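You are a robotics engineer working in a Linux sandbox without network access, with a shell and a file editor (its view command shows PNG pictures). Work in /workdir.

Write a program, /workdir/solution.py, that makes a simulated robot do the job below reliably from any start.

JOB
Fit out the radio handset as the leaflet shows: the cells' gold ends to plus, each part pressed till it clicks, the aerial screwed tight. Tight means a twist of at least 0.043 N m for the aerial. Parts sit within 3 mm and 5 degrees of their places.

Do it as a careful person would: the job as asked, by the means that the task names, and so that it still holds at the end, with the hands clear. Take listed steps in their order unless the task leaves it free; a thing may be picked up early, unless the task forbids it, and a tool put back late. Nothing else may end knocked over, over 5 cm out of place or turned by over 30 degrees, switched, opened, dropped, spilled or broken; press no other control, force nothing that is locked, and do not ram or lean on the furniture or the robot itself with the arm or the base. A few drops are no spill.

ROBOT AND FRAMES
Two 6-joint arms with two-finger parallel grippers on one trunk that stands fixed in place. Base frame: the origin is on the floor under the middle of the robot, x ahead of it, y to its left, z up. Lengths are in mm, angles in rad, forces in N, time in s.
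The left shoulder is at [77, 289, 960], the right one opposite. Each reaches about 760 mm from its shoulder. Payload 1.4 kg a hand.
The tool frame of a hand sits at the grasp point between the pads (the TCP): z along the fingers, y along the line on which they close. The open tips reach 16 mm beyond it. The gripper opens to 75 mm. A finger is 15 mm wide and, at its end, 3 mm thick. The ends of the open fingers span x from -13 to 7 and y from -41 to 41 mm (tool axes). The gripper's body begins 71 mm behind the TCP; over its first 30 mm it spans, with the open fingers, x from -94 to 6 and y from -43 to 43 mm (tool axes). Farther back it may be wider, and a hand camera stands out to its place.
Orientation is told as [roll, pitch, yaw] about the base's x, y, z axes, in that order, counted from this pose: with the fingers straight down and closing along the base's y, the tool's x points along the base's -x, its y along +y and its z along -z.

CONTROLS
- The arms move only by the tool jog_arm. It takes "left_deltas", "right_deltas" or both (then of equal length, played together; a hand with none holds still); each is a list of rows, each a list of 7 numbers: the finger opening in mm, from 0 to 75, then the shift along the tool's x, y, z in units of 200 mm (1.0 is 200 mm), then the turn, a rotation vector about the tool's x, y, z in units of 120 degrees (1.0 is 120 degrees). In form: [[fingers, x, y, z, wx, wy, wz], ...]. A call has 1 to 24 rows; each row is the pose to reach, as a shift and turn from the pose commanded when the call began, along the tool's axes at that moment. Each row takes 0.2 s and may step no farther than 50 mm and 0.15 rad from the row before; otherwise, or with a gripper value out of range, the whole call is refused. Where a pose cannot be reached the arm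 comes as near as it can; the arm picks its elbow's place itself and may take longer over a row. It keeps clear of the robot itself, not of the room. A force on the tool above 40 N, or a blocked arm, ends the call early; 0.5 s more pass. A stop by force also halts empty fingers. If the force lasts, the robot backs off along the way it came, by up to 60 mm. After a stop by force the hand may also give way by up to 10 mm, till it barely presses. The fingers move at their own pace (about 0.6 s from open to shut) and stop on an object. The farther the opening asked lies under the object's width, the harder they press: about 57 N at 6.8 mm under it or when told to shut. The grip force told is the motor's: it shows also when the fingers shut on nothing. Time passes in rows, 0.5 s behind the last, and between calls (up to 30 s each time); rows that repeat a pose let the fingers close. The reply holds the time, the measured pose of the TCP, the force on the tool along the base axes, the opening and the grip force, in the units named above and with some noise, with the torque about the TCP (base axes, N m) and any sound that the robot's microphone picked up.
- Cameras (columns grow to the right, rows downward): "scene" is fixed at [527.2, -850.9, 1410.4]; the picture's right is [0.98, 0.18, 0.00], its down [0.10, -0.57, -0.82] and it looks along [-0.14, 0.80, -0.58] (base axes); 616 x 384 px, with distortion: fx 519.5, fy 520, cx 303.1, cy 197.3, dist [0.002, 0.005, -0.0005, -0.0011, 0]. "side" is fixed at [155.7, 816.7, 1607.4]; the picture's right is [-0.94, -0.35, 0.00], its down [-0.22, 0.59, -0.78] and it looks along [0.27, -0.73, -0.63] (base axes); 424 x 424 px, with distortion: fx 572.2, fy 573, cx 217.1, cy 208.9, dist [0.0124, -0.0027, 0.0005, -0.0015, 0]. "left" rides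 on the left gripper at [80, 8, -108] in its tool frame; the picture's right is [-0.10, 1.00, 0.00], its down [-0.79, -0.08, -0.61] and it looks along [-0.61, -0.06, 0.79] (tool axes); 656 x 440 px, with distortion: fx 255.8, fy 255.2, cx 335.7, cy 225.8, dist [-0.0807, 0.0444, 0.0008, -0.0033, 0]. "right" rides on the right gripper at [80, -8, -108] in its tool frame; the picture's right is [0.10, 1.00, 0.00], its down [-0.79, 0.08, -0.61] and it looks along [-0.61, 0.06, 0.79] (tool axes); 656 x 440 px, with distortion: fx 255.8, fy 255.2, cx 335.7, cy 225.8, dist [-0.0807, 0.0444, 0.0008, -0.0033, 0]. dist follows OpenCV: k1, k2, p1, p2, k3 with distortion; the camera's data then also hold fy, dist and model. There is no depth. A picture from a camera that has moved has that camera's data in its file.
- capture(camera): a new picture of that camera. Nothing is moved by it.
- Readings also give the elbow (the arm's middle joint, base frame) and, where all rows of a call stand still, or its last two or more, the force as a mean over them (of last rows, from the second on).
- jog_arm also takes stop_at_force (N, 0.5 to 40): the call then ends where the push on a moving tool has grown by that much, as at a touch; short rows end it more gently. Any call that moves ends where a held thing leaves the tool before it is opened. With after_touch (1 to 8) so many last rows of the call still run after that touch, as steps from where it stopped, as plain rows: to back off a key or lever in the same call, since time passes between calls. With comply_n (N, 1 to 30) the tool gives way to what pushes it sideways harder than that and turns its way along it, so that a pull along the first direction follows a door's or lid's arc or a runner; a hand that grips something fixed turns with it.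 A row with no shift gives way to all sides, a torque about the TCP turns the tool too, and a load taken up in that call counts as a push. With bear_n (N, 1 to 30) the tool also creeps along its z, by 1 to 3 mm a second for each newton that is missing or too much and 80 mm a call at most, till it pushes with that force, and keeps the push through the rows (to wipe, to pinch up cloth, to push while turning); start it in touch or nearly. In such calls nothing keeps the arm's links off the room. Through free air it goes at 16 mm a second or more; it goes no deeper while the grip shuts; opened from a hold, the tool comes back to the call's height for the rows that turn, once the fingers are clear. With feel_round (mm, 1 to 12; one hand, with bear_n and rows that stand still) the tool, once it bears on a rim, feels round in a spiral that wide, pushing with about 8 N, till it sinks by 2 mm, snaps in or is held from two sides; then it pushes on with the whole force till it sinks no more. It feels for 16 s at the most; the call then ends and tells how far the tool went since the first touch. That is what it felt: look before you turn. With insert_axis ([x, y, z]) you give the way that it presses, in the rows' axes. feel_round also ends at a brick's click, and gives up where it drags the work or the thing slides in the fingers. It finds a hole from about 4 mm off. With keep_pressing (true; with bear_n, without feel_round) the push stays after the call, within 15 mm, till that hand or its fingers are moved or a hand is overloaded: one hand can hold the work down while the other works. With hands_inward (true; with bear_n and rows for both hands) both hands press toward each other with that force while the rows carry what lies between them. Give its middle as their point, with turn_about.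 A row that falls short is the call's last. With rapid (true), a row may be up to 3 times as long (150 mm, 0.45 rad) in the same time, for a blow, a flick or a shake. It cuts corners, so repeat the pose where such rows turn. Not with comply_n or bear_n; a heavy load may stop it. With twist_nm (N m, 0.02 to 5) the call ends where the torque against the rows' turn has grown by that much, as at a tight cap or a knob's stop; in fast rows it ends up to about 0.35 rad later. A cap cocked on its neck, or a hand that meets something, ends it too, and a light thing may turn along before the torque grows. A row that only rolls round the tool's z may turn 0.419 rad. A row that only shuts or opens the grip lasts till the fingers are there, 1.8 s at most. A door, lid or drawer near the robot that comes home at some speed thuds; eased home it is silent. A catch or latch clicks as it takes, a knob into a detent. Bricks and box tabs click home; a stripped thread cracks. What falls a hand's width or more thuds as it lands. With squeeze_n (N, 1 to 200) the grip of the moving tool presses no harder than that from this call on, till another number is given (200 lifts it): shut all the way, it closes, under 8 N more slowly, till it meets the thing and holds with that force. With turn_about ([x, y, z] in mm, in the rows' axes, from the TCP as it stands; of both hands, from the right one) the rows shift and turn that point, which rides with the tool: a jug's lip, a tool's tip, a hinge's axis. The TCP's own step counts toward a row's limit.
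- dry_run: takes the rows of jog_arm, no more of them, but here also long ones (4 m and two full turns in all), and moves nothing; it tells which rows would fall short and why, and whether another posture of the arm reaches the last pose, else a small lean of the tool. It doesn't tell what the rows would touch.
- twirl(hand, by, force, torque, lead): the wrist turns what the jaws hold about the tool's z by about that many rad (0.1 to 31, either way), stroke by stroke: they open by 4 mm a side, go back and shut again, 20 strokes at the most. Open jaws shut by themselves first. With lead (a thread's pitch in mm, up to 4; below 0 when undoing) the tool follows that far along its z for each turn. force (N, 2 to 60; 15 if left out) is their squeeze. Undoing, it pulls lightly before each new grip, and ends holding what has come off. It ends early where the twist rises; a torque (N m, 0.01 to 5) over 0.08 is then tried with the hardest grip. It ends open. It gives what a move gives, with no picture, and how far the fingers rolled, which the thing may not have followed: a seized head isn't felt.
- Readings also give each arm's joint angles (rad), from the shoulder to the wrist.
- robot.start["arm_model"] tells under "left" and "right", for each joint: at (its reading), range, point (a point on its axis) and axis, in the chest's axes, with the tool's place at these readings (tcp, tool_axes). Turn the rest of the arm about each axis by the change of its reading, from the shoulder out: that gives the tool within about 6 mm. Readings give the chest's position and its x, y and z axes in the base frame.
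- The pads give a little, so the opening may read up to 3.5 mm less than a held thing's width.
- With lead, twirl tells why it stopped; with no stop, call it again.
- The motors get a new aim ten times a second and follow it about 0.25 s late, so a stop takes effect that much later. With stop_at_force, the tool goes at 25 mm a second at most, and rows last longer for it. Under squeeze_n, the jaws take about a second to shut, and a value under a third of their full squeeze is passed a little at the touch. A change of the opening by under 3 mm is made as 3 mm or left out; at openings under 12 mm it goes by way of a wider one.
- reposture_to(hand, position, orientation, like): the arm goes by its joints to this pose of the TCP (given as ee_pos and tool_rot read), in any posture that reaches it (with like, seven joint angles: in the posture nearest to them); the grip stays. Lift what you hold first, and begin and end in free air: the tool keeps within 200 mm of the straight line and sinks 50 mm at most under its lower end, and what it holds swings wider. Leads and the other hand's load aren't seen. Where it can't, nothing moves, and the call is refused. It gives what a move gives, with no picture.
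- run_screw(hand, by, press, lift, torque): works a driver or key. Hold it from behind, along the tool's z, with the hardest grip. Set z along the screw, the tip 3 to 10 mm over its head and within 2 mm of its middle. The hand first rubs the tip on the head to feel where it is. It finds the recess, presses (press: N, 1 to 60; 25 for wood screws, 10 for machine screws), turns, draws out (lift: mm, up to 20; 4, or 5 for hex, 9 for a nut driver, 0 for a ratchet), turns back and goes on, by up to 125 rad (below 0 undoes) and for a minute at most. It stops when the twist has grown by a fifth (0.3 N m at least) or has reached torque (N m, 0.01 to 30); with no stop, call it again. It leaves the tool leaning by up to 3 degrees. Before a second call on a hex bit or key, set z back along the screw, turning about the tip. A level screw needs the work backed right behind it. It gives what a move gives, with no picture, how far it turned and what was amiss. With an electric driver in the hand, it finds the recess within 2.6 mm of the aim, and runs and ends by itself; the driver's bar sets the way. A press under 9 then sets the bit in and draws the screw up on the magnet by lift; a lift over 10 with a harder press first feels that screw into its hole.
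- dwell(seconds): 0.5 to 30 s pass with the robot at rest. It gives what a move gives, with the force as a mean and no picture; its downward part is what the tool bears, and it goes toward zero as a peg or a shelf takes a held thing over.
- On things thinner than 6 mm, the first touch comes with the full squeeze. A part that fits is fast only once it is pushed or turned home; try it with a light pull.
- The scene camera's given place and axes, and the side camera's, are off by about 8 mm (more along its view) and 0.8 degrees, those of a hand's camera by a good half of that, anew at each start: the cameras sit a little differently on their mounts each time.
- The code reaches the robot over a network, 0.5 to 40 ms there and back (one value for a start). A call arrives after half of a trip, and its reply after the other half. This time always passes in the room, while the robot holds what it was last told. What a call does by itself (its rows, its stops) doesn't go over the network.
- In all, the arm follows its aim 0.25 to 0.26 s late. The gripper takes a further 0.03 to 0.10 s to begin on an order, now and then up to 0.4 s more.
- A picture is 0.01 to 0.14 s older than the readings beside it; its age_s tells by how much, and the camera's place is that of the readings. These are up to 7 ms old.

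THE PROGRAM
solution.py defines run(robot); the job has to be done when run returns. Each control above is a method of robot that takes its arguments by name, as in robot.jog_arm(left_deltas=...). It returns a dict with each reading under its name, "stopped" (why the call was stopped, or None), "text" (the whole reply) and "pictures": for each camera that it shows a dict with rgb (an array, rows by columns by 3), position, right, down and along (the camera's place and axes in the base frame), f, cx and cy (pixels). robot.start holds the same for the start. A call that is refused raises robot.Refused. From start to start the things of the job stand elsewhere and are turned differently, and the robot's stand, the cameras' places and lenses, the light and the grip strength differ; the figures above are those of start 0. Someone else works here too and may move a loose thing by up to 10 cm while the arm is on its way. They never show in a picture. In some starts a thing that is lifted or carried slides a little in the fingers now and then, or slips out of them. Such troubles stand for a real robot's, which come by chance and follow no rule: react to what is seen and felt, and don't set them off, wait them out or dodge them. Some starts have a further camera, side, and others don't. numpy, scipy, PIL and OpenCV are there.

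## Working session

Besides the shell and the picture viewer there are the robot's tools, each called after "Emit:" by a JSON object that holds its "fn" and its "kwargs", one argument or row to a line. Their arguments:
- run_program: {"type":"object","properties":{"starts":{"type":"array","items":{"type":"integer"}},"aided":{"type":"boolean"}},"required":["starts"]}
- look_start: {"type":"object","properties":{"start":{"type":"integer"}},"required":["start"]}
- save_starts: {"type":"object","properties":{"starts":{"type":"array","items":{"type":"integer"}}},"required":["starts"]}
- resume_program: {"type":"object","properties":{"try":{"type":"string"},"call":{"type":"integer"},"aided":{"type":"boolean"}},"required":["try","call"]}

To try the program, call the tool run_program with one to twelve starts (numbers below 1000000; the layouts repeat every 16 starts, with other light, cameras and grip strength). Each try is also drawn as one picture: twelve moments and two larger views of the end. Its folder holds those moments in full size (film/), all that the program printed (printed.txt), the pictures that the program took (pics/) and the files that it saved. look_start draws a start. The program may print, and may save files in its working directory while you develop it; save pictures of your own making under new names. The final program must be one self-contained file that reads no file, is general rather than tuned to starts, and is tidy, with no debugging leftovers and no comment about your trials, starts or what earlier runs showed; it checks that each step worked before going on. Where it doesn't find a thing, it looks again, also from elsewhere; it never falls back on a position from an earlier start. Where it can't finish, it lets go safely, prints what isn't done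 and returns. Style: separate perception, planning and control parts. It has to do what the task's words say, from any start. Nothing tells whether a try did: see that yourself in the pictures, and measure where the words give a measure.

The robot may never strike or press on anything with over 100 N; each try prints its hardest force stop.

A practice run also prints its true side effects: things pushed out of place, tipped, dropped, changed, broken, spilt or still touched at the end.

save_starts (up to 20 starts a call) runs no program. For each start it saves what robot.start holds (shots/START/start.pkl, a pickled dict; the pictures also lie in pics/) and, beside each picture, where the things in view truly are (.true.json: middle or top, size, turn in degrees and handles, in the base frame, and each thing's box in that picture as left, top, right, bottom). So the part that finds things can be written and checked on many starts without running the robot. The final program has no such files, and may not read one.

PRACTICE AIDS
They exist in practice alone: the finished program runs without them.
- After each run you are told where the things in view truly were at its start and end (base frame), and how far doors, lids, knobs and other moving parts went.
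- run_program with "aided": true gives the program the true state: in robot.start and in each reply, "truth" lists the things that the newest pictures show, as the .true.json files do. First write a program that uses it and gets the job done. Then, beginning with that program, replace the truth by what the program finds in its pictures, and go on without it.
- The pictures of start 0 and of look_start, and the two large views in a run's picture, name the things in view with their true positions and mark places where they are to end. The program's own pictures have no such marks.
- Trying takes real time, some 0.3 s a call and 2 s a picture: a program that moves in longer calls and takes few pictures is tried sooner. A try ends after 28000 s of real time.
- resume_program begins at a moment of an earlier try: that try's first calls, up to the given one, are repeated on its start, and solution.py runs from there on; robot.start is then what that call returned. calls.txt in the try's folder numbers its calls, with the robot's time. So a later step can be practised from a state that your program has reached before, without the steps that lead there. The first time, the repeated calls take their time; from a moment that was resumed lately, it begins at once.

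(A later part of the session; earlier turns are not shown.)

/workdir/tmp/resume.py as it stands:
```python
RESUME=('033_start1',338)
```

```bash
cd /workdir && cat src/40_arm.py src/45_bench.py
```

```text
# ======================================================================================
# Control: one arm
# ======================================================================================

FRICTION = np.array([9.0, 28.0, 18.0, 16.0, 15.0, 13.0]) / 1000    # how far a moving joint trails its aim
STIFFNESS = np.array([80.0, 80.0, 80.0, 10.0, 10.0, 10.0]) * 1000  # N mm per rad
ELBOW_SAG = 0.009                                                  # how far the forearm's weight pulls it past its aim
RUN_UP = np.array([14.0, 25.0, 22.0, 25.0, 28.0, 25.0]) / 1000     # joint travel that makes a stroke repeatable


class Trouble(Exception):
    """A step did not go as it should."""


class Lost(Trouble):
    """A thing is not where it should be."""


class Arm:
    """An arm with its gripper and camera. It is aimed joint by joint, ahead of its friction."""

    def __init__(self, robot, side):
        self.robot, self.side, self.opening = robot, side, WIDE_OPEN
        self.clicks, self.whites, self.stroke_bias = 0, [], np.zeros((2, 6))
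        self._read(robot.start)
        self.aim, self.drive, self.aim_known = self.motors, np.zeros(6), False
        picture = robot.start["pictures"].get(side) or robot.capture(camera=side)["pictures"][side]
        self.model = ArmModel(side, inverse(forward(side, self.motors)) @ View(picture).pose)

    def _read(self, reply):
        side, self.reply = self.side, reply
        rotation = Rotation.from_euler("xyz", reply[side + "_tool_rot"]).as_matrix() @ FINGERS_DOWN
        self.motors = read_motors(side, pose(rotation, reply[side + "_ee_pos"]),
                                  np.delete(reply[side + "_joint angles"], 2))
        self.width = reply[side + "_width"]
        self.force = np.array(reply.get(side + "_mean force", reply[side + "_force"]), float)
        self.clicks += any(word in str(reply.get("heard", "")) for word in ("snap", "click"))

    @property
    def joints(self):
        return self.model.joints(self.motors, self.drive)

    @property
    def tool(self):
        return self.model.tool(self.joints)

    def reach(self, T):
        """Joint angles for a true tool pose."""
        q = self.model.solve(T)
        if np.min(self.model.room(q)) < 0.01:
            raise Trouble("a pose is out of reach")
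        return q

    def look(self):
        picture = self.robot.capture(camera=self.side)["pictures"][self.side]
        self.whites.append(white_of(picture))
        view = View(picture, np.median(self.whites, 0))
        view.pose, view.hidden = self.tool @ self.model.mount, hand_mask(view, self.model.mount, self.width)
        return view

    def regain_aim(self):
        """After a stop the robot's aim is no longer known: sets it anew where the tool is."""
        T = forward(self.side, self.motors)
        angles = Rotation.from_matrix(T[:3, :3] @ FINGERS_DOWN).as_euler("xyz")
        self.aim = self.motors
        try:
            self._read(self.robot.reposture_to(hand=self.side, position=T[:3, 3].tolist(), orientation=angles.tolist(),
                                               like=np.insert(self.motors, 2, 0.0).tolist()))
            self.aim_known = True
        except self.robot.Refused:
            self.aim_known = False

    def play(self, aims, opening=None, watch=None, **options):
        """Sends motor aims as rows, with further rows between those that lie far apart. With a watch it goes in
        short bits, and calls that after each."""
        self.opening = self.opening if opening is None else float(np.clip(opening, 0, WIDE_OPEN))
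        way = [self.aim]
        for aim in aims:
            step = jacobian(self.side, (aim + way[-1]) / 2) @ (aim - way[-1])
            count = int(max(np.linalg.norm(step[:3]) / 38, np.linalg.norm(step[3:]) / 0.12)) + 1
            way += list(np.linspace(way[-1], aim, count + 1)[1:])
        bit = 2 if watch else 24
        for first in range(1, len(way), bit):
            part, before = np.array(way[first:first + bit]), self.motors
            deltas = untwist(inverse(forward(self.side, self.aim)) @ forward(self.side, part))
            rows = np.insert(deltas / np.repeat([200, np.radians(120)], 3), 0, self.opening, axis=1)
            try:
                self._read(self.robot.jog_arm(**{self.side + "_deltas": rows.tolist()}, **options))
            except self.robot.Refused as refusal:
                raise Trouble("the %s arm refused a move: %s" % (self.side, refusal))
            self.aim = part[-1]
            moved = np.abs(self.motors - before) > 0.004
            self.drive = np.where(moved | (len(part) > 5), np.tanh((self.aim - self.motors) / 0.003), self.drive)
            if self.reply["stopped"] or any("out of reach" in key for key in self.reply):
                #D log("   STOP", np.round(part * 1000).astype(int).tolist(), self.motors * 1000, {k: v for k, v in self.reply.items() if "reach" in k})
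                self.aim, self.aim_known = self.motors, False
                raise Trouble("the %s arm stopped: %s" % (self.side, self.reply["stopped"] or "out of reach"))
            if watch:
                watch()

    def follow(self, path, opening=None, step=45.0, watch=None):
        """Moves through joint angles, at most step mm a row and slower toward the end."""
        if not self.aim_known:
            self.regain_aim()
        path = np.vstack([self.joints, path])
        run = np.append(0, np.cumsum(np.linalg.norm(np.diff(path, axis=0) * LEVERS, axis=1) + 1e-6))
        share = np.linspace(0, 1, int(1.4 * run[-1] / step) + 4)
        at = run[-1] * (1 - (1 - share) ** 1.4)
        way = np.stack([np.interp(at, run, column) for column in path.T], -1)
        drive = np.tanh(np.diff(way, axis=0) / np.diff(at)[:, None] * run[-1] / 0.004)
        aims = self.model.motors(way[1:], drive) + 0.85 * FRICTION * drive
        self.play([*aims, aims[-1]], opening, watch)

    def glide(self, T, opening=None, step=15.0):
        """Moves the tool along a straight line."""
        self.follow(self.reach(blend(self.tool, T, np.linspace(0, 1, 9)[1:])), opening, step)

    def grip(self, opening, **options):
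        self.play([self.aim] * 3, opening, **options)

    def slopes(self, q, point):
        """Shift of a point of the tool, and the tool's turn, for each joint."""
        slopes = jacobian(self.side, q)
        slopes[:3] += np.cross(slopes[3:].T, forward(self.side, q)[:3, :3] @ point).T
        return np.vstack([self.model.base[:3, :3] @ slopes[:3], self.model.base[:3, :3] @ slopes[3:]])

    def rest(self):
        """Aims that leave every joint where it is, held by its friction."""
        return self.motors + np.where(np.arange(6) == 2, -ELBOW_SAG, 0.3 * FRICTION * self.drive)

    def stroke(self, q, run):
        """Backs the joints off by their runs and brings them to q; those without a run rest."""
        signs, drive = np.sign(run), self.drive
        target, slot = self.model.motors(q, signs), (np.int32(signs < 0), np.arange(6))
        back, start, end = (np.where(signs, aim, self.rest()) for aim in (
            target - run + FRICTION * np.tanh((target - run - self.motors) / 0.01), target - run + 0.3 * signs * FRICTION,
            target + 0.8 * signs * FRICTION - self.stroke_bias[slot]))
        self.play([(self.aim + back) / 2, back, back, *np.linspace(start, end, 5), end, end])
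        self.drive = np.where(signs, signs, drive)
        self.stroke_bias[slot] += 0.2 * np.abs(signs) * np.clip(self.motors - target, -0.01, 0.01)

    def run_from_above(self, q, point, height=16.0):
        """Runs for all joints that together bring a point of the tool straight down."""
        slopes, options = self.slopes(q, point)[:3], []
        for signs in block(*[(-1, 1)] * 6):
            steps = slopes * signs * RUN_UP
            more, lack = optimize.nnls(np.vstack([steps, np.eye(6)]), np.append(-height * Z - steps.sum(1), np.zeros(6)))
            options.append((lack + 0.3 * np.maximum(steps[2] * (1 + more), 0).sum(), signs * RUN_UP * (1 + more)))
        return min(options, key=lambda option: option[0])[1]

    def settle(self, T, point, tolerance, tries=4):
        """Brings a point of the tool down to where it lies at pose T, with all joints; returns the miss."""
        if not self.aim_known:
            self.regain_aim()
        q = self.reach(T)
        for attempt in range(tries):
            self.stroke(q, self.run_from_above(q, point))
            miss = np.linalg.norm(apply(self.tool, point) - apply(T, point))
            if miss < tolerance * (1 + 0.2 * attempt):
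                break
        return miss

    def landing(self, point, level):
        """Where a point of the tool meets a level if the shoulder alone lowers it."""
        place, way = apply(self.tool, point), self.slopes(self.joints, point)[:3, 1]
        return place + way * (level - place[2]) / way[2]

    def trim(self, point, goal, tolerance, tries=12):
        """Swings the wrist, or the elbow if the wrist would only do what the shoulder does, till the shoulder
        alone would lower a point of the tool onto the goal."""
        slopes = self.slopes(self.joints, point)[:3]
        effects = slopes[:2] - np.outer(slopes[:2, 1] / slopes[2, 1], slopes[2])
        used = [3 if np.linalg.norm(effects[:, 3]) > 0.9 * abs(slopes[2, 3]) else 2, 4]
        self.play([self.rest()] * 2)
        for attempt in range(tries):
            error = (goal - self.landing(point, goal[2]))[:2]
            #D log("        trim", error, "%.1f" % (apply(self.tool, point)[2] - goal[2]), used)
            if np.linalg.norm(error) < tolerance * (1 + 0.1 * attempt):
                break
            q, run, steps = self.joints, np.zeros(6), np.linalg.solve(effects[:, used], error)
            needed = np.abs(steps) * np.linalg.norm(effects[:, used], axis=0) > 0.6 * tolerance
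            q[used] += steps
            run[used] = needed * RUN_UP[used] * np.where(slopes[2, used] > 0, -1, 1)
            self.stroke(q, run)

    def lower(self, point, depth):
        """Lowers a point of the tool by the shoulder alone."""
        slope, drive, start = -self.slopes(self.joints, point)[2, 1], self.drive, self.rest()
        start[1] = self.motors[1] + 0.6 * FRICTION[1]
        goal, end = self.motors[1] + depth / slope, start + np.eye(6)[1] * (depth / slope + 0.2 * FRICTION[1])
        self.play([*np.linspace(start, end, 4), end])
        for _ in range(2):
            if (goal - self.motors[1]) * slope > 0.8:
                self.play([self.aim + np.eye(6)[1] * (goal - self.motors[1])] * 2)
        self.drive = np.where(np.arange(6) == 1, 1.0, drive)

    def push(self, point, force, ahead=0.0):
        """Bears down on a point of the tool, which may give way by so many mm before the force fades."""
        slopes = self.slopes(self.joints, point)
        way = np.linalg.lstsq(slopes, np.append(-ahead * Z, np.zeros(3)), rcond=None)[0]
        aim = self.motors + way - force * slopes[2] / STIFFNESS
        drive = self.drive
        self.play([*np.linspace(self.aim, aim, 4)[1:], aim])
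        self.drive = drive

    def wind(self, point, angle, press=0.0):
        """Turns the tool about the upright through one of its points while it bears down with a force.
        Returns the torque against the turn at its end."""
        angles = np.linspace(0, angle, int(abs(angle) / 0.08) + 3)
        q = self.reach(about(apply(self.tool, point), angles) @ self.tool)
        drive = np.tanh(np.diff(q, axis=0) / 0.001)
        load = press * np.array([self.slopes(joints, point)[2] for joints in q[1:]]) / STIFFNESS
        aims = self.model.motors(q[1:], drive) + 0.85 * FRICTION * drive - load
        self.play([*aims, aims[-1]])
        return -np.sign(angle) * self.reply[self.side + "_wrist_torque"][2]


# ======================================================================================
# Control: getting about, and keeping track of the table
# ======================================================================================

Shot = collections.namedtuple("Shot", "side motors drive view")


class Load:
    """A part between the fingers; held is its pose in the tool's frame."""

    def __init__(self, part, hold, held, width, trusted):
        self.part, self.hold, self.held, self.width, self.trusted = part, hold, held, width, trusted
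        self.anchor, self.downs = held, []


class Bench:
    """The two arms at the table, and what they know about it."""

    def __init__(self, robot):
        self.arms = {side: Arm(robot, side) for side in SIDES}
        self.arm, self.load, self.world, self.rng = self.arms["right"], None, None, np.random.default_rng(0)
        self.parked = set()

    @property
    def models(self):
        return {side: arm.model for side, arm in self.arms.items()}

    def use(self, side):
        """Makes an arm the working one, with the other out of its way."""
        if self.arm.side != side:
            self.park()
        self.arm = self.arms[side]
        self.parked.discard(side)
        return self.arm

    def park(self):
        if self.arm.side not in self.parked:
            self.travel(park_pose(self.arm.side))
            self.parked.add(self.arm.side)

    def travel(self, T, opening=None):
        """Moves the working hand, with its load, round the things on the table to pose T."""
        arm, load, path = self.arm, self.load, [self.arm.reach(T)]
        if self.world:
            balls = hand_balls(max(arm.width, opening or 0.0))
            if load:
                balls = np.vstack([balls, part_balls(load.part.kind, load.held)])
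            path = free_path(arm.model, arm.joints, path[0], balls, self.world, self.world.boxes(load and load.part))
        if path is None:
            raise Trouble("there is no free way for the %s hand" % arm.side)
        #D if self.world: log("      path", path_report(self, path, balls))
        # should the aerial slip, the fingers may catch its rod and trail it, which stops no move
        arm.follow(path, opening, **(dict(step=25.0, watch=self.feel_load) if load and load.part.kind is AERIAL else {}))

    def rise(self, height, opening=None):
        self.arm.glide(raised(self.arm.model, self.arm.tool, height), opening)

    def tool_for(self, place):
        """The tool's pose that brings the load to a place given in the handset's frame."""
        return self.world.handset @ place @ inverse(self.load.held)

    def past_load(self, view):
        """The view without the load."""
        load = self.load
        return view.hide([apply(self.arm.tool @ load.held, solid) for solid in load.part.kind.solids]) if load else view

    def tour(self, side, postures):
        """Shots from these high postures of an arm."""
        arm, gate, shots = self.use(side), survey_poses(side)[1], []
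        self.travel(gate, None if self.load else WIDE_OPEN)
        for q in postures:
            arm.follow([q])
            view = self.past_load(arm.look())
            shots.append(Shot(side, arm.motors, arm.drive, view))
        arm.follow([arm.reach(gate)])
        return shots

    def survey(self, stray=0.0):
        """Shots of the whole table, from poses that stray by so many mm from the usual ones."""
        shots = []
        for side in [self.arm.side] + [side for side in SIDES if side != self.arm.side and not self.load]:
            shots += self.tour(side, survey_postures(self.models[side], stray, self.rng))
        return shots

    def close_survey(self, handset):
        """Shots of the handset from all sides."""
        return [shot for side in sorted(SIDES, key=lambda side: side != self.arm.side)
                for shot in self.tour(side, calibration_postures(self.models[side], handset, 8, self.rng))]

    def get_ready(self):
        """Learns where the hands truly are, and where the things lie."""
        for arm in self.arms.values():
            arm.follow([arm.reach(park_pose(arm.side))])
        for attempt in range(4):
            shots = self.survey(40.0 * attempt)
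            if not (sightings := sight_handset(shots)):
                continue
            near = self.close_survey(calibrate(self.models, sightings, {})[1])
            shots, sightings = shots + near, sightings + sight_handset(near)
            fingers = {side: measure_mount([shot.view for shot in shots if shot.side == side], model.told_mount,
                                           WIDE_OPEN) for side, model in self.models.items()}
            models, handset, misfit = calibrate(self.models, sightings, fingers)
            #D print("calibrated", len(sightings), "misfit %.2f" % misfit, handset[:3, 3], np.degrees(heading_of(handset)), [bool(f) for f in fingers.values()])
            if misfit < 2.2 + attempt:
                break
        else:
            raise Trouble("the handset was not found")
        for side, arm in self.arms.items():
            arm.model = models[side]
        for side, motors, drive, view in shots:
            view.pose = models[side].camera(motors, drive)
            view.hidden = hand_mask(view, models[side].mount, WIDE_OPEN)
        self.world = World(handset)
        self.world.take_stock([shot.view for shot in shots], self.rng)

    def look_round(self, attempt):
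        """Finds the handset and the loose parts anew."""
        shots = self.survey(25.0 * min(attempt, 3))
        if attempt and not self.load:
            shots += self.close_survey(self.world.handset)
        sightings = sight_handset(shots)
        if sightings:
            self.world.handset = mean_handset(self.models, sightings, self.world.table)
        if not self.load:
            self.world.take_stock([shot.view for shot in shots], self.rng, 0.07 * min(attempt, 3))

    def see_handset(self, view, doubt):
        """Updates the handset's pose from a near view. Returns how far it had moved, None if it does not show."""
        world, view = self.world, self.past_load(view)
        others = world.others(self.load and self.load.part)
        view = view.hide([apply(T, solid) for kind, T in others for solid in kind.solids])
        found = track_handset(view, inverse(world.handset) @ view.pose, max(doubt, 3.0))
        if found is None and doubt > 3:
            found, doubt = find_handset(view), 100.0
        #D if found is None: print("    handset not seen"); snap("nohandset", view)
        if found is None:
            return None
        before, world.handset = world.handset, place_handset(view, *found, world.handset, world.table, doubt)
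        #D log("    handset moved", deg(inverse(before) @ world.handset))
        return np.linalg.norm(apply(world.handset, RING_PLACES) - apply(before, RING_PLACES), axis=1).max()

    def see_part(self, part, doubt):
        """Updates a loose part's pose from a new view. Returns how far it had moved, None if it does not show."""
        view = self.world.isolate(self.arm.look(), part, part.pose)
        found = spot_part(view, part.kind, part.pose, doubt)
        #D snap("part", view, [(part.pose if found is None else found, part.kind.pieces)]); log("    part", None if found is None else deg(shift(*-part.pose[:3, 3]) @ found @ inverse(pose(part.pose[:3, :3]))))
        if found is None:
            return None
        before, part.pose = part.pose, found
        return np.linalg.norm((found - before)[:3, 3])

    def see_load(self, view):
        """Updates how the load sits between the fingers; returns how far it had slid."""
        arm, load = self.arm, self.load
        self.feel_load()
        view = self.world.isolate(view, load.part, arm.tool @ load.held)
        before, load.downs = load.held, load.downs[-1:] + [-arm.tool[2, :3]]
        if found := spot_held_part(view, arm.model.mount, load.part.kind, load.anchor, load.downs):
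            load.held, load.anchor = found[0], found[0] if found[1] else load.anchor
        #D snap("held", view, [(arm.tool @ load.held, load.part.kind.pieces)]); log("    held", found and found[1], (load.held - before)[:3, 3], np.degrees(untwist(load.held @ inverse(before))[3:]), "w %.1f" % arm.width)
        return np.linalg.norm((load.held - before)[:3, 3])

    def feel_load(self):
        """Checks by the fingers' opening that the load is still where it was gripped."""
        arm, load = self.arm, self.load
        if not load or arm.width > load.width - 3.0:
            return
        if arm.width < 2.0:
            self.load, load.part.pose = None, None
            raise Lost("the %s slipped out of the fingers" % load.part.name)
        load.width = arm.width
        self.rise(30)
        view = self.world.isolate(arm.look(), load.part, arm.tool @ load.held)
        found = find_held_part(view, arm.model.mount, load.part.kind, load.held, -arm.tool[2, :3])
        #D snap("slid", view, [(arm.tool @ (load.held if found is None else found), load.part.kind.pieces)])
        if found is None:
            load.trusted, found = False, pose(position=-1.3 * load.part.kind.half.max() * arm.tool[2, :3]) @ load.held
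        load.held = load.anchor = found
        load.hold = load.hold._replace(width=arm.width + 1)
        raise Trouble("the %s has slid through the fingers" % load.part.name)
```

```bash
cd /workdir && cat src/26_parts.py src/27_room.py src/30_survey.py
```

```text
# ======================================================================================
# Perception: the loose parts. A part's frame lies at its middle, turned like the handset's
# when the part is in its seat.
# ======================================================================================

class Kind:
    """A sort of thing: its convex, coloured pieces and the ways it can rest on a level top."""

    def __init__(self, name, pieces, rests, axis=None):
        self.name, self.pieces, self.axis = name, pieces, axis
        self.solids = [points for _, points in pieces]
        self.points = np.vstack(self.solids)
        self.half = np.abs(self.points).max(0)
        self.rests = [shift(z=-apply(T, self.points)[:, 2].min()) @ T for T in rests]

    def foot(self, T):
        return apply(T, self.points)[..., 2].min(-1)


def lying(points):
    return points[:, [2, 0, 1]]


def knob(colour):
    return Kind(colour + " knob", [(colour, lathe((-10.1, 7.2), (9.0, 7.2))),
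                                   (colour, lathe((4.9, 8.75), (9.3, 8.75), (10.1, 7.95)))],
                [np.eye(4), turn(X, np.pi), turn(X, np.pi / 2 - 0.1)], Z)


CELL = Kind("cell", [("green", lying(lathe((-24.5, 7), (8, 7)))), ("gold", lying(lathe((8, 7), (24.5, 7))))],
            [np.eye(4)], X)
COVER = Kind("cover", [("black", block((-32.4, 32.4), (-26.9, 26.9), (-11.25, 11.25)))], [np.eye(4)])
CRYSTAL = Kind("crystal", [("orange", block((-8, 8), (-4, 4), (-12, 12)))],
               [turn(X, np.pi / 2), np.eye(4), turn(Y, np.pi / 2)])
RED_KNOB, BLUE_KNOB = knob("red"), knob("blue")
AERIAL = Kind("aerial", [("dark", lathe((-50, 7.25), (-23.3, 7.25), (-18, 2.8))),
                         ("dark", lathe((44.3, 3.3), (49, 3.3), (50, 2.3))), (None, lathe((-18, 2.4), (44, 2.4)))],
              [np.eye(4), turn(X, np.pi / 2 + 0.055)], Z)
HOLDER = Kind("holder", [("wood", block((-38, 38), (-75, 75), (-4, 4)))], [np.eye(4)])


def showing(view, colour, points):
    """For each point 1 where the view shows this colour, 0 where another, NaN where nothing."""
    pixels = view.project(points).reshape(-1, 2)
    inside = view.inside(pixels)
    columns, rows = np.int32(np.where(inside[:, None], pixels + 0.5, 0)).T
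    seen = inside & (view.blind_to(colour)[rows, columns] == 0)
    return np.where(seen, view.mask(colour)[rows, columns] / 255, np.nan).reshape(points.shape[:-1])


def mean_seen(values, axis):
    """Mean of the values that are not NaN, taken lower where they are few."""
    return np.nansum(values, axis) / (np.isfinite(values).sum(axis) + 0.3)


def blob_spots(views, kind, table):
    """Places where the views agree on a patch as coloured and as large as the kind's first piece."""
    colour, points = kind.pieces[0]
    sizes = np.sort(np.ptp(points, axis=0))
    least, most = 0.3 * sizes[0] * sizes[1], 2.6 * sizes[1] * sizes[2]
    heights, tracks = table + np.arange(2.0, 70.0, 3.0), []
    for view in views:
        _, _, stats, middles = cv2.connectedComponentsWithStats(view.mask(colour) & ~view.hidden)
        areas, middles = stats[1:, 4][stats[1:, 4] > 15], middles[1:][stats[1:, 4] > 15]
        if len(areas):
            track = np.stack([view.on_level(middles, height) for height in heights], 1)
            local = apply(inverse(view.pose), track[:, 3])
            areas = areas * local[:, 2] ** 3 / np.linalg.norm(local, axis=1) / view.focal.prod()
            tracks += list(track[(areas > least) & (areas < most) & (np.linalg.norm(local, axis=1) < 700)])
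    if not tracks:
        return []
    tracks = np.array(tracks)
    agreed = mean_seen(np.array([showing(view, colour, tracks) for view in views]), 0)
    weights = (agreed >= agreed.max(1, keepdims=True) - 0.03) * np.exp(-(heights - table) / 30)
    places = (tracks * weights[..., None]).sum(1) / weights.sum(1, keepdims=True)
    places, spots = places[agreed.max(1) > 0.55], []
    while len(places):
        near = np.linalg.norm(places[:, None] - places, axis=-1) < 6 + 0.25 * sizes[2]
        group = near[near.sum(1).argmax()]
        spots.append(np.median(places[group], 0))
        places = places[~group]
    return spots


def clear_views(views, kind, T, count=8):
    """The nearest views in which most of a thing at pose T would show."""
    points = apply(T, kind.points)
    views = [view for view in views if np.isfinite(showing(view, kind.pieces[0][0], points)).mean() > 0.6]
    return sorted(views, key=lambda view: np.linalg.norm(view.pose[:3, 3] - T[:3, 3]))[:count]


def filling(views, pieces, poses):
    """How well the pieces' colours fill their shapes at each of these poses."""
    shares = []
    for colour, points in filter(operator.itemgetter(0), pieces):
        points = points[::max(1, len(points) // 12)]
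        inner = np.vstack([points.mean(0) + share * (points - points.mean(0)) for share in (0.4, 0.8)])
        shares.append(mean_seen(np.array([showing(view, colour, apply(poses, inner)) for view in views]), (0, 2)))
    return 0.5 * (np.mean(shares, 0) + np.min(shares, 0))


def settled(kind, T, levels):
    """The nearest pose in which the thing rests on one of these levels, if there is one nearby."""
    for rest, level in itertools.product(kind.rests, levels):
        up, wanted = T[2, :3], rest[2, :3]
        if kind.axis is None:
            wanted = np.abs(wanted) * np.where(up < 0, -1, 1)
        else:
            along = wanted @ kind.axis
            wanted = along * kind.axis + np.sqrt(max(1 - along ** 2, 0)) * unit(up - (up @ kind.axis) * kind.axis)
        if up @ wanted > np.cos(0.13) and T[2, 3] - level - rest[2, 3] < 4:
            level_pose = T @ turn(np.cross(wanted, up), 1.0)
            level_pose[2, 3] = level + rest[2, 3]
            return level_pose
    return None


def refine_part(views, kind, guess, levels):
    """Fits a part that lies about at the guessed pose. Returns its pose and how well it matched."""
    views, reach = clear_views(views, kind, guess), max(6.0, 0.25 * kind.half[:2].max())
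    if not views:
        return guess, 0.0
    T, met, _ = fit_outline(views, kind.pieces, guess, spread([reach, reach, 2.0], [0.05, 0.05, 0.3]), reach, 1.0)
    level_pose = settled(kind, T, levels)
    if level_pose is not None:
        T, met, _ = fit_outline(views, kind.pieces, level_pose, spread([3, 3, 0.3], [0.003, 0.003, 0.1]), 3.0, 1.0)
    return T, met * min(1.0, filling(views, kind.pieces, T[None])[0] / 0.75)


def guesses(views, kind, spot, rest, levels):
    """The likeliest poses of a thing that rests in a given way with its first piece near a spot."""
    upright = kind.axis is not None and abs(rest[2, :3] @ kind.axis) > 0.9
    turns = turn(Z, np.linspace(0, 2 * np.pi, 1 if upright else 36, endpoint=False))
    turned = pose(position=spot) @ turns @ pose(rest[:3, :3]) @ pose(position=-kind.pieces[0][1].mean(0))
    lifts = np.array(levels) - kind.foot(turned[0])
    for lift in [*lifts[(lifts > -12) & (lifts < 14)], *[0.0] * int(lifts.max() < -3)]:
        poses = pose(position=block((-3, 0, 3), (-3, 0, 3), (lift,)))[:, None] @ turned
        fills = filling(views, kind.pieces, poses.reshape(-1, 4, 4)).reshape(poses.shape[:2])
        best = fills.max(0).argmax()
        for k in [best, (best + 9) % 36] if kind.axis is None else [best]:
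            if fills[:, k].max() > max(0.45, fills.max() - 0.15):
                yield poses[fills[:, k].argmax(), k]


def find_parts(views, kind, levels, least=0.45):
    """Poses of all things of a kind in the views, the best match first; levels start with the table's."""
    found = []
    for spot in blob_spots(views, kind, levels[0]):
        near = clear_views(views, kind, pose(position=spot))
        for index, rest in enumerate(kind.rests if near else ()):
            fits = [refine_part(views, kind, guess, levels) for guess in guesses(near, kind, spot, rest, levels)]
            found += [(T, met - 0.04 * (index > 0)) for T, met in fits]
    kept = []
    for T, met in sorted(found, key=lambda fit: -fit[1]):
        if met > least and all(np.linalg.norm((T - other)[:3, 3]) > 13 for other, _ in kept):
            kept.append((T, met))
    return kept


def visible_share(view, kind, T):
    """How much of a part at pose T the view would show."""
    colour, points = kind.pieces[0]
    points = np.vstack([points, (points + points.mean(0)) / 2])
    return np.isfinite(showing(view, colour, apply(T, points))).mean()


def spot_part(view, kind, rough, doubt):
    """The pose of a part that rests within doubt mm of a rough pose, from one near view; None if it is not there."""
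    T, match, _ = fit_outline([view], kind.pieces, rough, spread([doubt, doubt, 0.6, 0.003, 0.003, doubt / 40]),
                              2 + 1.2 * doubt)
    seen = match > 0.45 and visible_share(view, kind, T) > 0.55 and filling([view], kind.pieces[:1], T[None])[0] > 0.3
    return T if seen else None


def fit_held_part(view, kind, held, slides):
    """How well a held part fits the view, its pose, and whether it has slipped. It is taken to sit about at held
    unless it fits far better after a slide in these directions or a swing between the pads."""
    play = np.diag(np.square([0.6, 0.4, 0.6, 0.01, 0.015, 0.01]))
    slips = np.array([np.append(2.5 * slide * (1, 0, 1), np.zeros(3)) for slide in slides]
                     + [0.05 * np.append(np.cross(Y, held[:3, 3] - 10 * Z), Y)])
    T, match, _ = fit_outline([view], kind.pieces, held, np.linalg.inv(play), 2.0)
    fits = [(match, T, False)]
    for reach in (3.0, 7.0, 12.0):
        T, match, _ = fit_outline([view], kind.pieces, held, np.linalg.inv(play + slips.T @ slips), reach)
        fits.append((match - 0.15 - 0.01 * np.linalg.norm((T - held)[:3, 3]), T, True))
    #D log("      fits", [round(float(f[0]), 2) for f in fits])
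    return max(fits, key=operator.itemgetter(0))


def spot_held_part(view, mount, kind, held, slides):
    """A held part's pose in the tool frame, and whether it has slipped; None if it does not show."""
    match, T, slipped = fit_held_part(view.placed(mount), kind, held, slides)
    return (T, slipped) if match > 0.35 else None


def find_held_part(view, mount, kind, held, down):
    """The pose in the tool frame of a part that has slid far down between the pads; None if it does not show."""
    view, pad = view.placed(mount), np.array([0.0, 0.0, TIP - 6])
    slid = pose(position=np.arange(0, 2 * kind.half.max(), 3.0)[:, None] * unit(down * (1, 0, 1))) @ held
    swings = pose(position=pad) @ turn(Y, np.radians(np.arange(-45, 46, 3))) @ pose(position=-pad)
    poses = (swings[:, None] @ slid).reshape(-1, 4, 4)
    fills = filling([view], kind.pieces[:1], poses) + 0.3 * filling([view], kind.pieces, poses)
    match, T, _ = max((fit_held_part(view, kind, guess, [down]) for guess in poses[np.argsort(-fills)[:6]]),
                      key=operator.itemgetter(0))
    return T if match > 0.45 else None


# ======================================================================================
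# Perception: what else stands on the table
# ======================================================================================

Box = collections.namedtuple("Box", "pose half")


def spanned(T, *spans):
    """The box with these spans along the axes of a pose."""
    spans = np.array(spans, float)
    return Box(T @ pose(position=spans.mean(1)), np.ptp(spans, axis=1) / 2)


def textured_points(views):
    """Places of the marks that two views have in common."""
    sift, matcher, marked, points = cv2.SIFT_create(700), cv2.BFMatcher(), [], [np.zeros((0, 3))]
    for view in views:
        marks, looks = sift.detectAndCompute(np.uint8(np.clip(200 * view.grey, 0, 255)), ~view.hidden)
        if len(marks) > 2:
            marked.append((view.pose[:3, 3], unit(view.rays([m.pt for m in marks]) @ view.pose[:3, :3].T), looks))
    for (eye, rays, looks), (other_eye, other_rays, other_looks) in itertools.combinations(marked, 2):
        pairs = np.array([(a.queryIdx, a.trainIdx) for a, b in matcher.knnMatch(looks, other_looks, k=2)
                          if a.distance < 0.75 * b.distance], int).reshape(-1, 2)
        u, v, base = rays[pairs[:, 0]], other_rays[pairs[:, 1]], other_eye - eye
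        cosine = (u * v).sum(1)
        sine2 = np.maximum(1 - cosine ** 2, 1e-9)
        near, far = (u @ base - cosine * (v @ base)) / sine2, (cosine * (u @ base) - v @ base) / sine2
        first, second = eye + near[:, None] * u, other_eye + far[:, None] * v
        good = (sine2 > 0.03) & (np.minimum(near, far) > 80) & (near < 800) & (np.linalg.norm(first - second, axis=1) < 5)
        points.append((first + second)[good] / 2)
    return np.vstack(points)


def find_leaflet(views, table, rng):
    """A box round the leaflet that leans back behind the parts, or None if none shows."""
    points = textured_points(views)
    points = points[(points[:, 2] > table + 12) & (points[:, 2] < table + 320)]
    points = points[np.unique(np.round(points / 6), axis=0, return_index=True)[1]]
    if len(points) < 30:
        return None
    corners = points[rng.integers(len(points), size=(3, 3000))]
    normals = unit(np.cross(corners[1] - corners[0], corners[2] - corners[0]))
    near = np.abs(normals @ points.T - (normals * corners[0]).sum(1, keepdims=True)) < 4
    support = near.sum(1) * (np.linalg.norm(normals[:, :2], axis=1) > 0.7)
    if support.max() < max(30, 0.1 * len(points)):
        return None
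    near = near[support.argmax()]
    for _ in range(3):
        middle = points[near].mean(0)
        normal = np.linalg.svd(points[near] - middle, full_matrices=False)[2][2]
        near = np.abs((points - middle) @ normal) < 5
    normal = normal * np.sign(normal[2])
    along = unit(np.cross(Z, normal))
    up = np.cross(normal, along)
    left, right = np.percentile((points[near] - middle) @ along, (1, 99))
    more = max(45.0, 440 - (right - left))
    foot = pose(np.column_stack([along, up, normal]), middle + up * (table - middle[2]) / up[2])
    return spanned(foot, (left - more, right + more), (0, 320), (-80, 3))


def paleness(views, height, step):
    """A grid over the table at some height, and the share of the views that show its points pale."""
    xs, ys = np.arange(100, 850, step), np.arange(-800, 600, step)
    grid = np.stack([*np.meshgrid(xs, ys, indexing="ij"), np.full((len(xs), len(ys)), height)], -1)
    pale = np.array([showing(view, "pale", grid) for view in views])
    return grid, np.where(np.isfinite(pale).sum(0) > 2, mean_seen(pale, 0), np.nan)


def within(points, boxes, margin):
    return np.any([(np.abs(apply(inverse(box.pose), points)) <= box.half + margin).all(-1) for box in boxes], 0)


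def find_clutter(views, table, known):
    """Boxes round the low things that are not among the known boxes."""
    grid, pale = paleness(views, table + 10, 5.0)
    labels, count = ndimage.label(ndimage.binary_opening((pale < 0.17) & ~within(grid, known, 14), np.ones((3, 3))))
    boxes = []
    for label in range(1, count + 1):
        middle, size, angle = cv2.minAreaRect(np.float32(grid[labels == label][:, :2]))
        if max(size) < 170:
            boxes.append(Box(shift(*middle, table + 18) @ turn(Z, np.radians(angle)), np.append(size, 28) / 2 + 4))
    return boxes


def find_ground(views, table, known):
    """Points of the table top near the known boxes that lie well away from its edges."""
    grid, pale = paleness(views, table, 10.0)
    top = ndimage.binary_fill_holes((pale > 0.6) | within(grid, known, 12))
    return grid[(ndimage.distance_transform_edt(top, sampling=10.0) > 45) & within(grid, known, 110)]


# ======================================================================================
# Planning: where to look from
# ======================================================================================

LEVERS = np.array([450.0, 450.0, 380.0, 260.0, 240.0, 220.0])  # mm that the hand sweeps for each rad


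def hand_pose(position, heading=0.0, lean=0.0, bank=0.0):
    """Tool pose with the camera behind a heading and the fingers leaning toward it from straight down."""
    return pose(position=position) @ turn(Z, heading) @ turn(Y, -lean) @ turn(X, bank) @ pose(FINGERS_DOWN)


def park_pose(side):
    return hand_pose((320.0, 310.0 * SIDES[side], 1085.0), lean=0.55)


def survey_poses(side):
    """High poses that together show the table in front of an arm."""
    sign = SIDES[side]
    return [hand_pose((x, sign * y, z), sign * heading, lean) for x, y, z, heading, lean in (
        (400, 190, 1010, 0.0, 0.6), (385, 170, 975, 0.0, 0.25), (310, 150, 965, 0.0, 0.0),
        (310, 20, 965, -0.2, 0.1), (385, 30, 975, -0.2, 0.3), (405, 60, 990, -0.2, 0.55))]


def survey_postures(model, stray, rng):
    """Joint angles for the survey poses, moved at random by up to stray mm."""
    poses = np.array(survey_poses(model.side))
    moved = pose(position=rng.uniform((-stray, -stray, -0.2 * stray), (0.3 * stray, stray, 0), (len(poses), 3))) @ poses
    moved = model.solve(moved @ turn(Z, rng.uniform(-0.01, 0.01, len(poses)) * stray))
    return np.where(model.room(moved)[:, None] > 0.05, moved, model.solve(poses))


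def calibration_postures(model, handset, count, rng):
    """Postures as unlike each other as may be that show the whole handset from a safe height."""
    tries = 6000
    places = handset[:3, 3] + rng.uniform((-170, -150, 175), (15, 150, 240), (tries, 3))
    poses = hand_pose(places, rng.uniform(-np.pi, np.pi, tries), rng.uniform(-0.5, 0.7, tries),
                      rng.uniform(-0.45, 0.45, tries))
    q, cameras = model.solve(poses), poses @ model.mount
    seen = apply(inverse(cameras) @ handset, block((-75, 75), (-40, 45), (FACE,)))
    slopes = seen[..., :2] / seen[..., 2:]
    good = ((model.room(q) > 0.15) & (np.abs(slopes[..., 0]).max(1) < 1.0) & (slopes[..., 1].min(1) > -0.8)
            & (slopes[..., 1].max(1) < -0.08) & (cameras[:, 2, 3] > handset[2, 3] + 210)
            & (cameras[:, 0, 3] < handset[0, 3] + 40) & (SIDES[model.side] * places[:, 1] > -130))
    distance = np.linalg.norm(cameras[:, :3, 3] - handset[:3, 3], axis=1)
    q = q[good][np.argsort(distance[good])[:150]]
    if len(q) == 0:
        return q
    marks, chosen = np.column_stack([q[:, 0], q[:, 1:4].sum(1), q[:, 4], q[:, 5] / 2]), [0]
    while len(chosen) < min(count, len(q)):
        chosen.append(np.linalg.norm(marks[:, None] - marks[chosen], axis=-1).min(1).argmax())
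    return q[chosen][np.argsort(q[chosen, 5])]
```

```bash
cd /workdir && cat tools/sm.py tools/lg.sh tools/st.py tools/rs.sh exp/log.py; python3 tools/sm.py 038; grep -h torques runs/03[38]_start*/printed.txt
```

```text
import sys,glob,re
for d in sorted(glob.glob('/workdir/runs/%s*'%sys.argv[1]),key=lambda d:int(d.split('start')[1])):
    out=[]; n=0; r=0; p=0; tr=0
    for l in open(d+'/log.txt'):
        if l.startswith('    try'): n+=1
        if 'relay' in l: r+=1
        if l.startswith('  poke'): p+=1
        if ' trim ' in l: tr+=1
        if 'held True' in l: out.append('slid')
        if 'TROUBLE' in l: out.append('!'+l.split('TROUBLE')[1].split(' clock')[0].strip()[:70])
        if 'torques' in l: out.append(re.sub(' +',' ',l.strip()[8:]))
        if l.startswith('FITTED'): out.append('%s:%s'%(l.split()[1][:3],'t%d'%n*(n>0)+'r%d'%r*(r>0)+'p%d'%p*(p>0))); n=r=p=0
        if l.startswith(('Stopped','Not fitted')): out.append(l.strip()[:90])
    print(d.split('/')[-1],'trims',tr,' '.join(out))
#!/bin/bash
# lg.sh RUN [from-pattern [lines]]
f=$(ls -d /workdir/runs/$1* | tail -1)/log.txt
python3 - "$f" "$2" "${3:-400}" <<'PY'
import sys,re
s=open(sys.argv[1]).read()
s=re.sub(r' +fits (\[.*\])\n +\[(d\d+)\]\n(.*)',r'\3 \1 \2',s); s=re.sub(r' +\[(d\d+)\]\n(.*)',r'\2 \1',s); s=re.sub(r'\[ +','[',s); s=re.sub(r'(?<=\S) +',' ',s)
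L=s.split('\n'); i=next((k for k,l in enumerate(L) if re.search(sys.argv[2],l)),0)
print('\n'.join(l[:190] for l in L[i:i+int(sys.argv[3])]))
PY
import glob,os,sys
os.chdir('/workdir/tmp')
exec(''.join(open(f).read() for f in sorted(glob.glob('/workdir/src/[0-9]*.py')))+open('/workdir/exp/log.py').read())
print=_print
def state(run,n=None):
    d=sorted(glob.glob(f'/workdir/runs/{run}*'))[-1]
    return load_state(sorted(glob.glob(d+'/s0*.pkl'))[0] if n is None else d+'/s%04d.pkl'%n)
def sv(name,im): cv2.imwrite('/workdir/tmp/%s.png'%name,im[...,::-1])
#!/bin/bash
# rs.sh TRY CALL [extra] -> dev build that resumes
cd /workdir; echo "RESUME=('$1',$2)" > tmp/resume.py; shift; shift; tools/mk.sh dev tmp/resume.py "$@"


import pickle,os,re,time,sys
np.set_printoptions(precision=1,suppress=True,linewidth=190,floatmode='fixed')
_LOG=open('log.txt','w')
def log(*a):
    _LOG.write(' '.join(str(x) for x in a)+'\n'); _LOG.flush()
_print=print
def print(*a):
    log(*a)
    if not str(a[0]).startswith(' ') or 'TROUBLE' in str(a[0]) or 'look round' in str(a[0]):
        if not str(a[0]).startswith(('FITTED','calibrated')): _print(*a)
def u8(rgb): return (np.clip(rgb/1.25,0,1)**.8*255).astype(np.uint8)
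NPIC=[0]
def snap(name,v,items=(),zoom=2):
    im=u8(v.rgb); im=np.where(v.hidden[...,None]>0,np.uint8(im*.8+np.array([30,0,30])),im); im=cv2.resize(im,None,fx=zoom,fy=zoom,interpolation=cv2.INTER_CUBIC)
    for T,pcs in items:
        for col,pl,px,o in outline(v,T,pcs):
            e=edge_offsets(v,col,px,o,3)
            for p,k in zip(px,e): cv2.circle(im,tuple(((p+.5)*zoom-.5).round().astype(int).tolist()),1,(0,255,0) if abs(k)<1.3 else (255,0,255) if k!=k else (255,255,0),-1)
    NPIC[0]+=1; cv2.imwrite('d%03d_%s.jpg'%(NPIC[0],name),im[...,::-1]); log('      [d%03d]'%NPIC[0])
    pickle.dump((dict(focal=v.focal,centre=v.centre,dist=v.dist,pose=v.pose,hidden=v.hidden,rgb=v.rgb.astype(np.float16)),[T for T,_ in items]),open('d%03d_%s.pkl'%(NPIC[0],name),'wb'))
def deg(T): v=untwist(T); return np.r_[v[:3],np.degrees(v[3:])]
def lean(T): return np.degrees(np.pi-tilt_of(T))*np.sign(-T[2,0]+1e-6)
_get_ready=Bench.get_ready
def get_ready(self):
    _get_ready(self); w=self.world
    pickle.dump(dict(H=w.handset,models={s:(a.model.told_mount,a.model.errors,a.whites) for s,a in self.arms.items()},parts=[p.pose for p in w.parts],holder=w.holder,leaflet=w.leaflet and tuple(w.leaflet),clutter=[tuple(b) for b in w.clutter],ground=w.ground),open('world.pkl','wb'))
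Bench.get_ready=get_ready
_TRUTH={}
_look=Arm.look
def look(self):
    cap=self.robot.capture
    class R:
        def __getattr__(s,k): return getattr(robot,k)
        def capture(s,**k):
            r=cap(**k); _TRUTH['t']=r.get('truth') or []; return r
    robot=self.robot; self.robot=R()
    try: return _look(self)
    finally: self.robot=robot
Arm.look=look
def tell(*names):
    t=_TRUTH.get('t',[]); t=t if isinstance(t,list) else t.get('things',[])
    s=[(x['name'][:8],x['centre'],x.get('yaw'),x.get('tilt')) for x in t if any(n in x['name'] for n in names)]
    if s: log('     T',*s)
import io
class _P(pickle.Pickler):
    def persistent_id(s,o):
        if isinstance(o,Kind): return ('k',o.name)
        if isinstance(o,type) and globals().get(o.__name__) is o and o.__module__==Kind.__module__: return ('c',o.__name__)
        if isinstance(o,Counted): return ('r',0)
        if o is X or o is Y or o is Z: return ('a',int(o.argmax()))
class _U(pickle.Unpickler):
    robot=None
    def persistent_load(s,p):
        if p[0]=='k': return next(k for k in globals().values() if isinstance(k,Kind) and k.name==p[1])
        return globals()[p[1]] if p[0]=='c' else (X,Y,Z)[p[1]] if p[0]=='a' else s.robot
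class Counted:
    n=0
    def __init__(s,r): s.r=r; s.start=r.start; s.Refused=r.Refused
    def __getattr__(s,k):
        f=getattr(s.r,k)
        def call(**a):
            Counted.n+=1; return f(**a)
        return call
def save_state(bench,tag=''):
    keep={s:a.reply for s,a in bench.arms.items()}
    for a in bench.arms.values(): a.reply={k:v for k,v in a.reply.items() if k not in('pictures','truth')}
    _P(open('s%04d.pkl'%Counted.n,'wb')).dump(bench); log('  @%d'%Counted.n,tag)
    for s,a in bench.arms.items(): a.reply=keep[s]
def load_state(f,robot=None):
    u=_U(open(f,'rb')); u.robot=robot; return u.load()
_run=run
def run(robot):
    if 'RESUME' not in globals(): return _run(Counted(robot))
    robot=Counted(robot); Counted.n=RESUME[1]
    b=load_state('/workdir/runs/%s/s%04d.pkl'%RESUME,robot)
    if 'hook' in globals() and hook(b): return
    globals()['Bench']=lambda r:b; b.get_ready=lambda:None
    _save=save_state
    def save(bench,tag=''):
        del b.get_ready; k=globals()['Bench']; globals()['Bench']=type(b); _save(bench,tag); globals()['Bench']=k; b.get_ready=lambda:None
    globals()['save_state']=save
    _run(robot)
def path_report(b,path,balls):
    q=np.vstack([b.arm.joints,path]); q=np.vstack([np.linspace(a,c,12) for a,c in zip(q,q[1:])]); c,r=arm_balls(b.arm.model,q,balls)
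    g=clearance(c,r,b.world.boxes(b.load and b.load.part)); return 'gaps %d %d %d | %d'%(g[0],g.min(),g[-1],g[12:24].min())
038_start4 trims 42 fir:p1 sec:p1 slid cov:t1 cry:t1r2 red:t1 blu:t1 [ 40 110 60 60 70 60 40 60 70 90 120 130 140 160 180] aer:t1
038_start5 trims 69 fir:p1 sec:p1 cov:t3 cry:t2r2 red:t1 blu:t1 [ 90 50 50 80 60 50 70 90 70 60 130 180 160 170] aer:t3
038_start7 trims 40 !there is no free way for the right hand !there is no free way for the right hand !there is no free way for the right hand !there is no free way for the right hand fir:r3p1 !the second cell is not where it was sec:p1 cov:t1 cry:t2r2 red:t1 blu:t1 [ 70 90 50 100 90 30 40 20 70 100 100 200 180 180] aer:t1
038_start8 trims 53 !the first cell is not where it was fir:p1 slid sec:r1p1 cov:t1 cry:t1r2 red:t1 blu:t1 [ 30 90 80 60 80 30 70 80 50 60 90 190 190 190] aer:t3
038_start9 trims 158 fir:p1 sec:p1 cov:t1 cry:t1r1 red:t1 !the blue knob does not enter its seat blu:t20r1 [ 40 70 50 10 60 60 50 20 90 80 100 210 210 210] aer:t1
038_start10 trims 62 fir:p1 sec:p1 cov:t1 cry:t3r2 red:t1 blu:t1 [ 40 90 60 70 70 50 40 80 70 70 80 150 210 150] aer:t3
```

```bash
cd /workdir && cat runs/038_start7/printed.txt | head -70; echo; cat runs/038_start9/printed.txt | tail -70
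```

```text
  TROUBLE there is no free way for the right hand clock 142.4
  TROUBLE there is no free way for the right hand clock 163.8
  TROUBLE there is no free way for the right hand clock 217.7
  TROUBLE there is no free way for the right hand clock 220.9
  TROUBLE the second cell is not where it was clock 338.9
  look round 0
The handset is fitted out.

  TROUBLE the blue knob does not enter its seat clock 934.0
The handset is fitted out.
```

```bash
cd /workdir && tools/lg.sh 038_start7 calibrated 130 | grep -v 'held False\| trim ' | cut -c1-170
```

```text
calibrated 23 misfit 0.74 [473.5 37.5 741.1] -88.29663165806632 [True, True]
  found cell [([574.0, -92.0, 748.0], 0.87), ([595.0, -180.0, 748.0], 0.76)]
  found cover [([593.0, 122.0, 752.0], 0.93)]
  found crystal [([516.0, 191.0, 745.0], 1.0)]
  found red knob [([388.0, 257.0, 751.0], 1.0)]
  found blue knob [([428.0, 163.0, 751.0], 0.99)]
  found aerial [([529.0, -129.0, 799.0], 1.0), ([588.0, -135.0, 747.0], 0.65)]
  @74 
  take first cell right cost 11.6 lean -13 skew 0.0 opening 30 [574.5 -91.9 747.9]
  TROUBLE there is no free way for the right hand clock 142.4
  @76 
  take first cell right cost 13.6 lean -13 skew 0.0 opening 30 [574.5 -91.9 747.9]
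  TROUBLE there is no free way for the right hand clock 163.8
  @78 
  take first cell right cost 14.5 lean 13 skew -0.3 opening 33 [574.5 -91.9 747.9]
      path gaps 40 15 15 | 15
    part [-0.0 -1.1 0.9 -0.0 -0.0 -0.6] d001
    part [-0.1 -1.2 1.1 0.0 0.0 0.3] d002
    width 12.6 of 14.0 [-1.2 0.5 0.4 0.0 0.2 0.2]
  @88 
  take first cell right cost 15.6 lean 13 skew -0.3 opening 33 [573.9 -94.2 749.9]
      path gaps 11 11 21 | 11
    part [-3.9 2.6 0.8 0.0 0.0 -1.0] d003
    part [-0.8 -1.1 0.0 -0.0 0.0 0.2] d004
    width 12.6 of 14.0 [-0.6 0.7 -0.6 -0.1 0.2 0.1]
  @98 
  take first cell right cost 12.7 lean 13 skew 0.0 opening 26 [568.9 -92.7 750.7]
      path gaps 20 20 25 | 20
    part [0.6 -0.7 0.3 0.0 0.0 -0.5] d005
    part [-1.0 0.6 -0.3 -0.0 0.0 0.4] d006
    width 12.6 of 14.0 [0.2 -1.9 -0.4 0.2 0.1 0.3]
  @107 
  deliver first cell relay lean 9 [399.5 -218.3 762.0]
  TROUBLE there is no free way for the right hand clock 217.7
  @108 
  deliver first cell relay lean 9 [399.5 -218.3 762.0]
  TROUBLE there is no free way for the right hand clock 220.9
  @109 
  deliver first cell relay lean 9 [399.5 -218.3 762.0]
      path gaps 0 -2 28 | 24
  @119 
  take first cell right cost 1.7 lean 8 skew 0.0 opening 34 [401.5 -220.3 748.1]
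      path gaps 25 25 29 | 25
    part [-0.7 -2.4 -0.2 0.1 0.0 0.3] d009
    part [0.1 1.6 -1.3 0.0 0.0 -0.7] d010
    width 12.9 of 14.0 [1.4 -0.3 -0.7 -0.3 0.2 -0.5]
  @128 
  deliver first cell seat lean 21 [467.7 31.4 799.7]
      path gaps 29 22 34 | 22
    handset moved [0.0 -0.9 0.2 0.0 0.2 0.0]
    handset moved [0.1 -0.2 0.0 -0.0 -0.2 0.1]
    in 1 [-3.7 -0.3 5.1 0.2 0.0 0.2] [0.4 0.5 1.5] w 12.9 
    3.5 [-0.6 -0.2 -0.7 0.0 0.8 0.4] [6.9 5.7 -0.9] w 12.9 
    -2.0 [-0.2 -0.1 -1.3 0.1 0.7 0.3] [6.2 5.7 0.4] w 12.9 
  @139 
      path gaps 23 23 40 | 26
  poke first cell left 0.0 lean 8
      path gaps 40 35 40 | 35
      path gaps 36 35 35 | 35
    handset moved [3.5 -0.6 1.0 -0.1 -0.0 -0.4]
    8 [1.9 1.1 3.7] [-2.5 1.4 6.3] 
    14 [2.0 0.3 0.7] [1.3 -0.4 12.3] 
    20 [1.9 -0.3 -0.8] [0.5 -0.1 19.4] 
    25 [0.5 -2.0 -6.3] [0.8 -0.9 23.1] snap
FITTED first cell clock 320.5
  @158 
      path gaps 27 27 40 | 29
  take second cell right cost 4.7 lean 23 skew 0.3 opening 41 [595.3 -179.8 748.0]
      path gaps 40 21 26 | 23
    part None d014
      path gaps 28 20 20 | 20
    part None d015
      path gaps 13 13 26 | 26
  TROUBLE the second cell is not where it was clock 338.9
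  @169 
  look round 0
      path gaps 40 21 40 | 21
      path gaps 40 40 40 | 40
      path gaps 40 40 40 | 40
  found cell [([464.0, 37.0, 785.0], 0.74), ([624.0, -225.0, 748.0], 0.54)]
  found cover [([593.0, 123.0, 752.0], 0.97)]
  found crystal [([516.0, 191.0, 745.0], 1.0)]
  found red knob [([387.0, 256.0, 751.0], 1.0)]
  found blue knob [([428.0, 163.0, 751.0], 0.99)]
  found aerial [([524.0, -128.0, 799.0], 0.99)]
  @198 
      path gaps 40 40 40 | 40
  take second cell right cost 5.0 lean 37 skew 0.3 opening 33 [624.3 -224.7 747.9]
      path gaps 40 4 4 | 40
    part [3.8 -1.9 -0.5 -0.1 -0.1 -0.1] d016
    part None d017
    part None d018
    part None d019
    width 12.9 of 14.0 [-4.1 -1.3 0.2 -0.1 -0.5 0.7]
  @221 
  take second cell right cost 2.8 lean 38 skew 0.0 opening 26 [627.2 -228.3 747.4]
      path gaps 4 4 7 | 7
    part [2.1 -0.2 0.0 -0.0 -0.1 -0.6] d020
    part None d021
    width 12.9 of 14.0 [-1.8 -0.1 0.3 -0.0 -0.3 0.3]
  @229 
  deliver second cell seat lean 23 [436.8 32.5 800.1]
      path gaps 10 10 34 | 20
    handset moved [-0.0 -0.8 0.3 -0.1 0.1 0.0]
    handset moved [-0.5 0.1 -0.5 0.1 -0.1 -0.1]
    in -1 [3.5 -0.2 3.4 -0.0 -0.1 -0.3] [-0.1 0.7 1.4] w 12.6 
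    3.5 [-4.2 -1.6 2.7 -0.4 -0.1 -0.0] [-5.1 -4.9 0.8] w 12.6 
    -2.0 [-3.3 -2.2 0.4 -0.5 -0.2 -0.1] [-0.1 -0.2 2.9] w 12.6 
  @246 
      path gaps 27 27 40 | 27
  poke second cell left 0.0 lean 0
      path gaps 40 34 34 | 34
      path gaps 35 34 34 | 34
    handset moved [0.5 -0.2 0.8 -0.1 0.0 -0.2]
```

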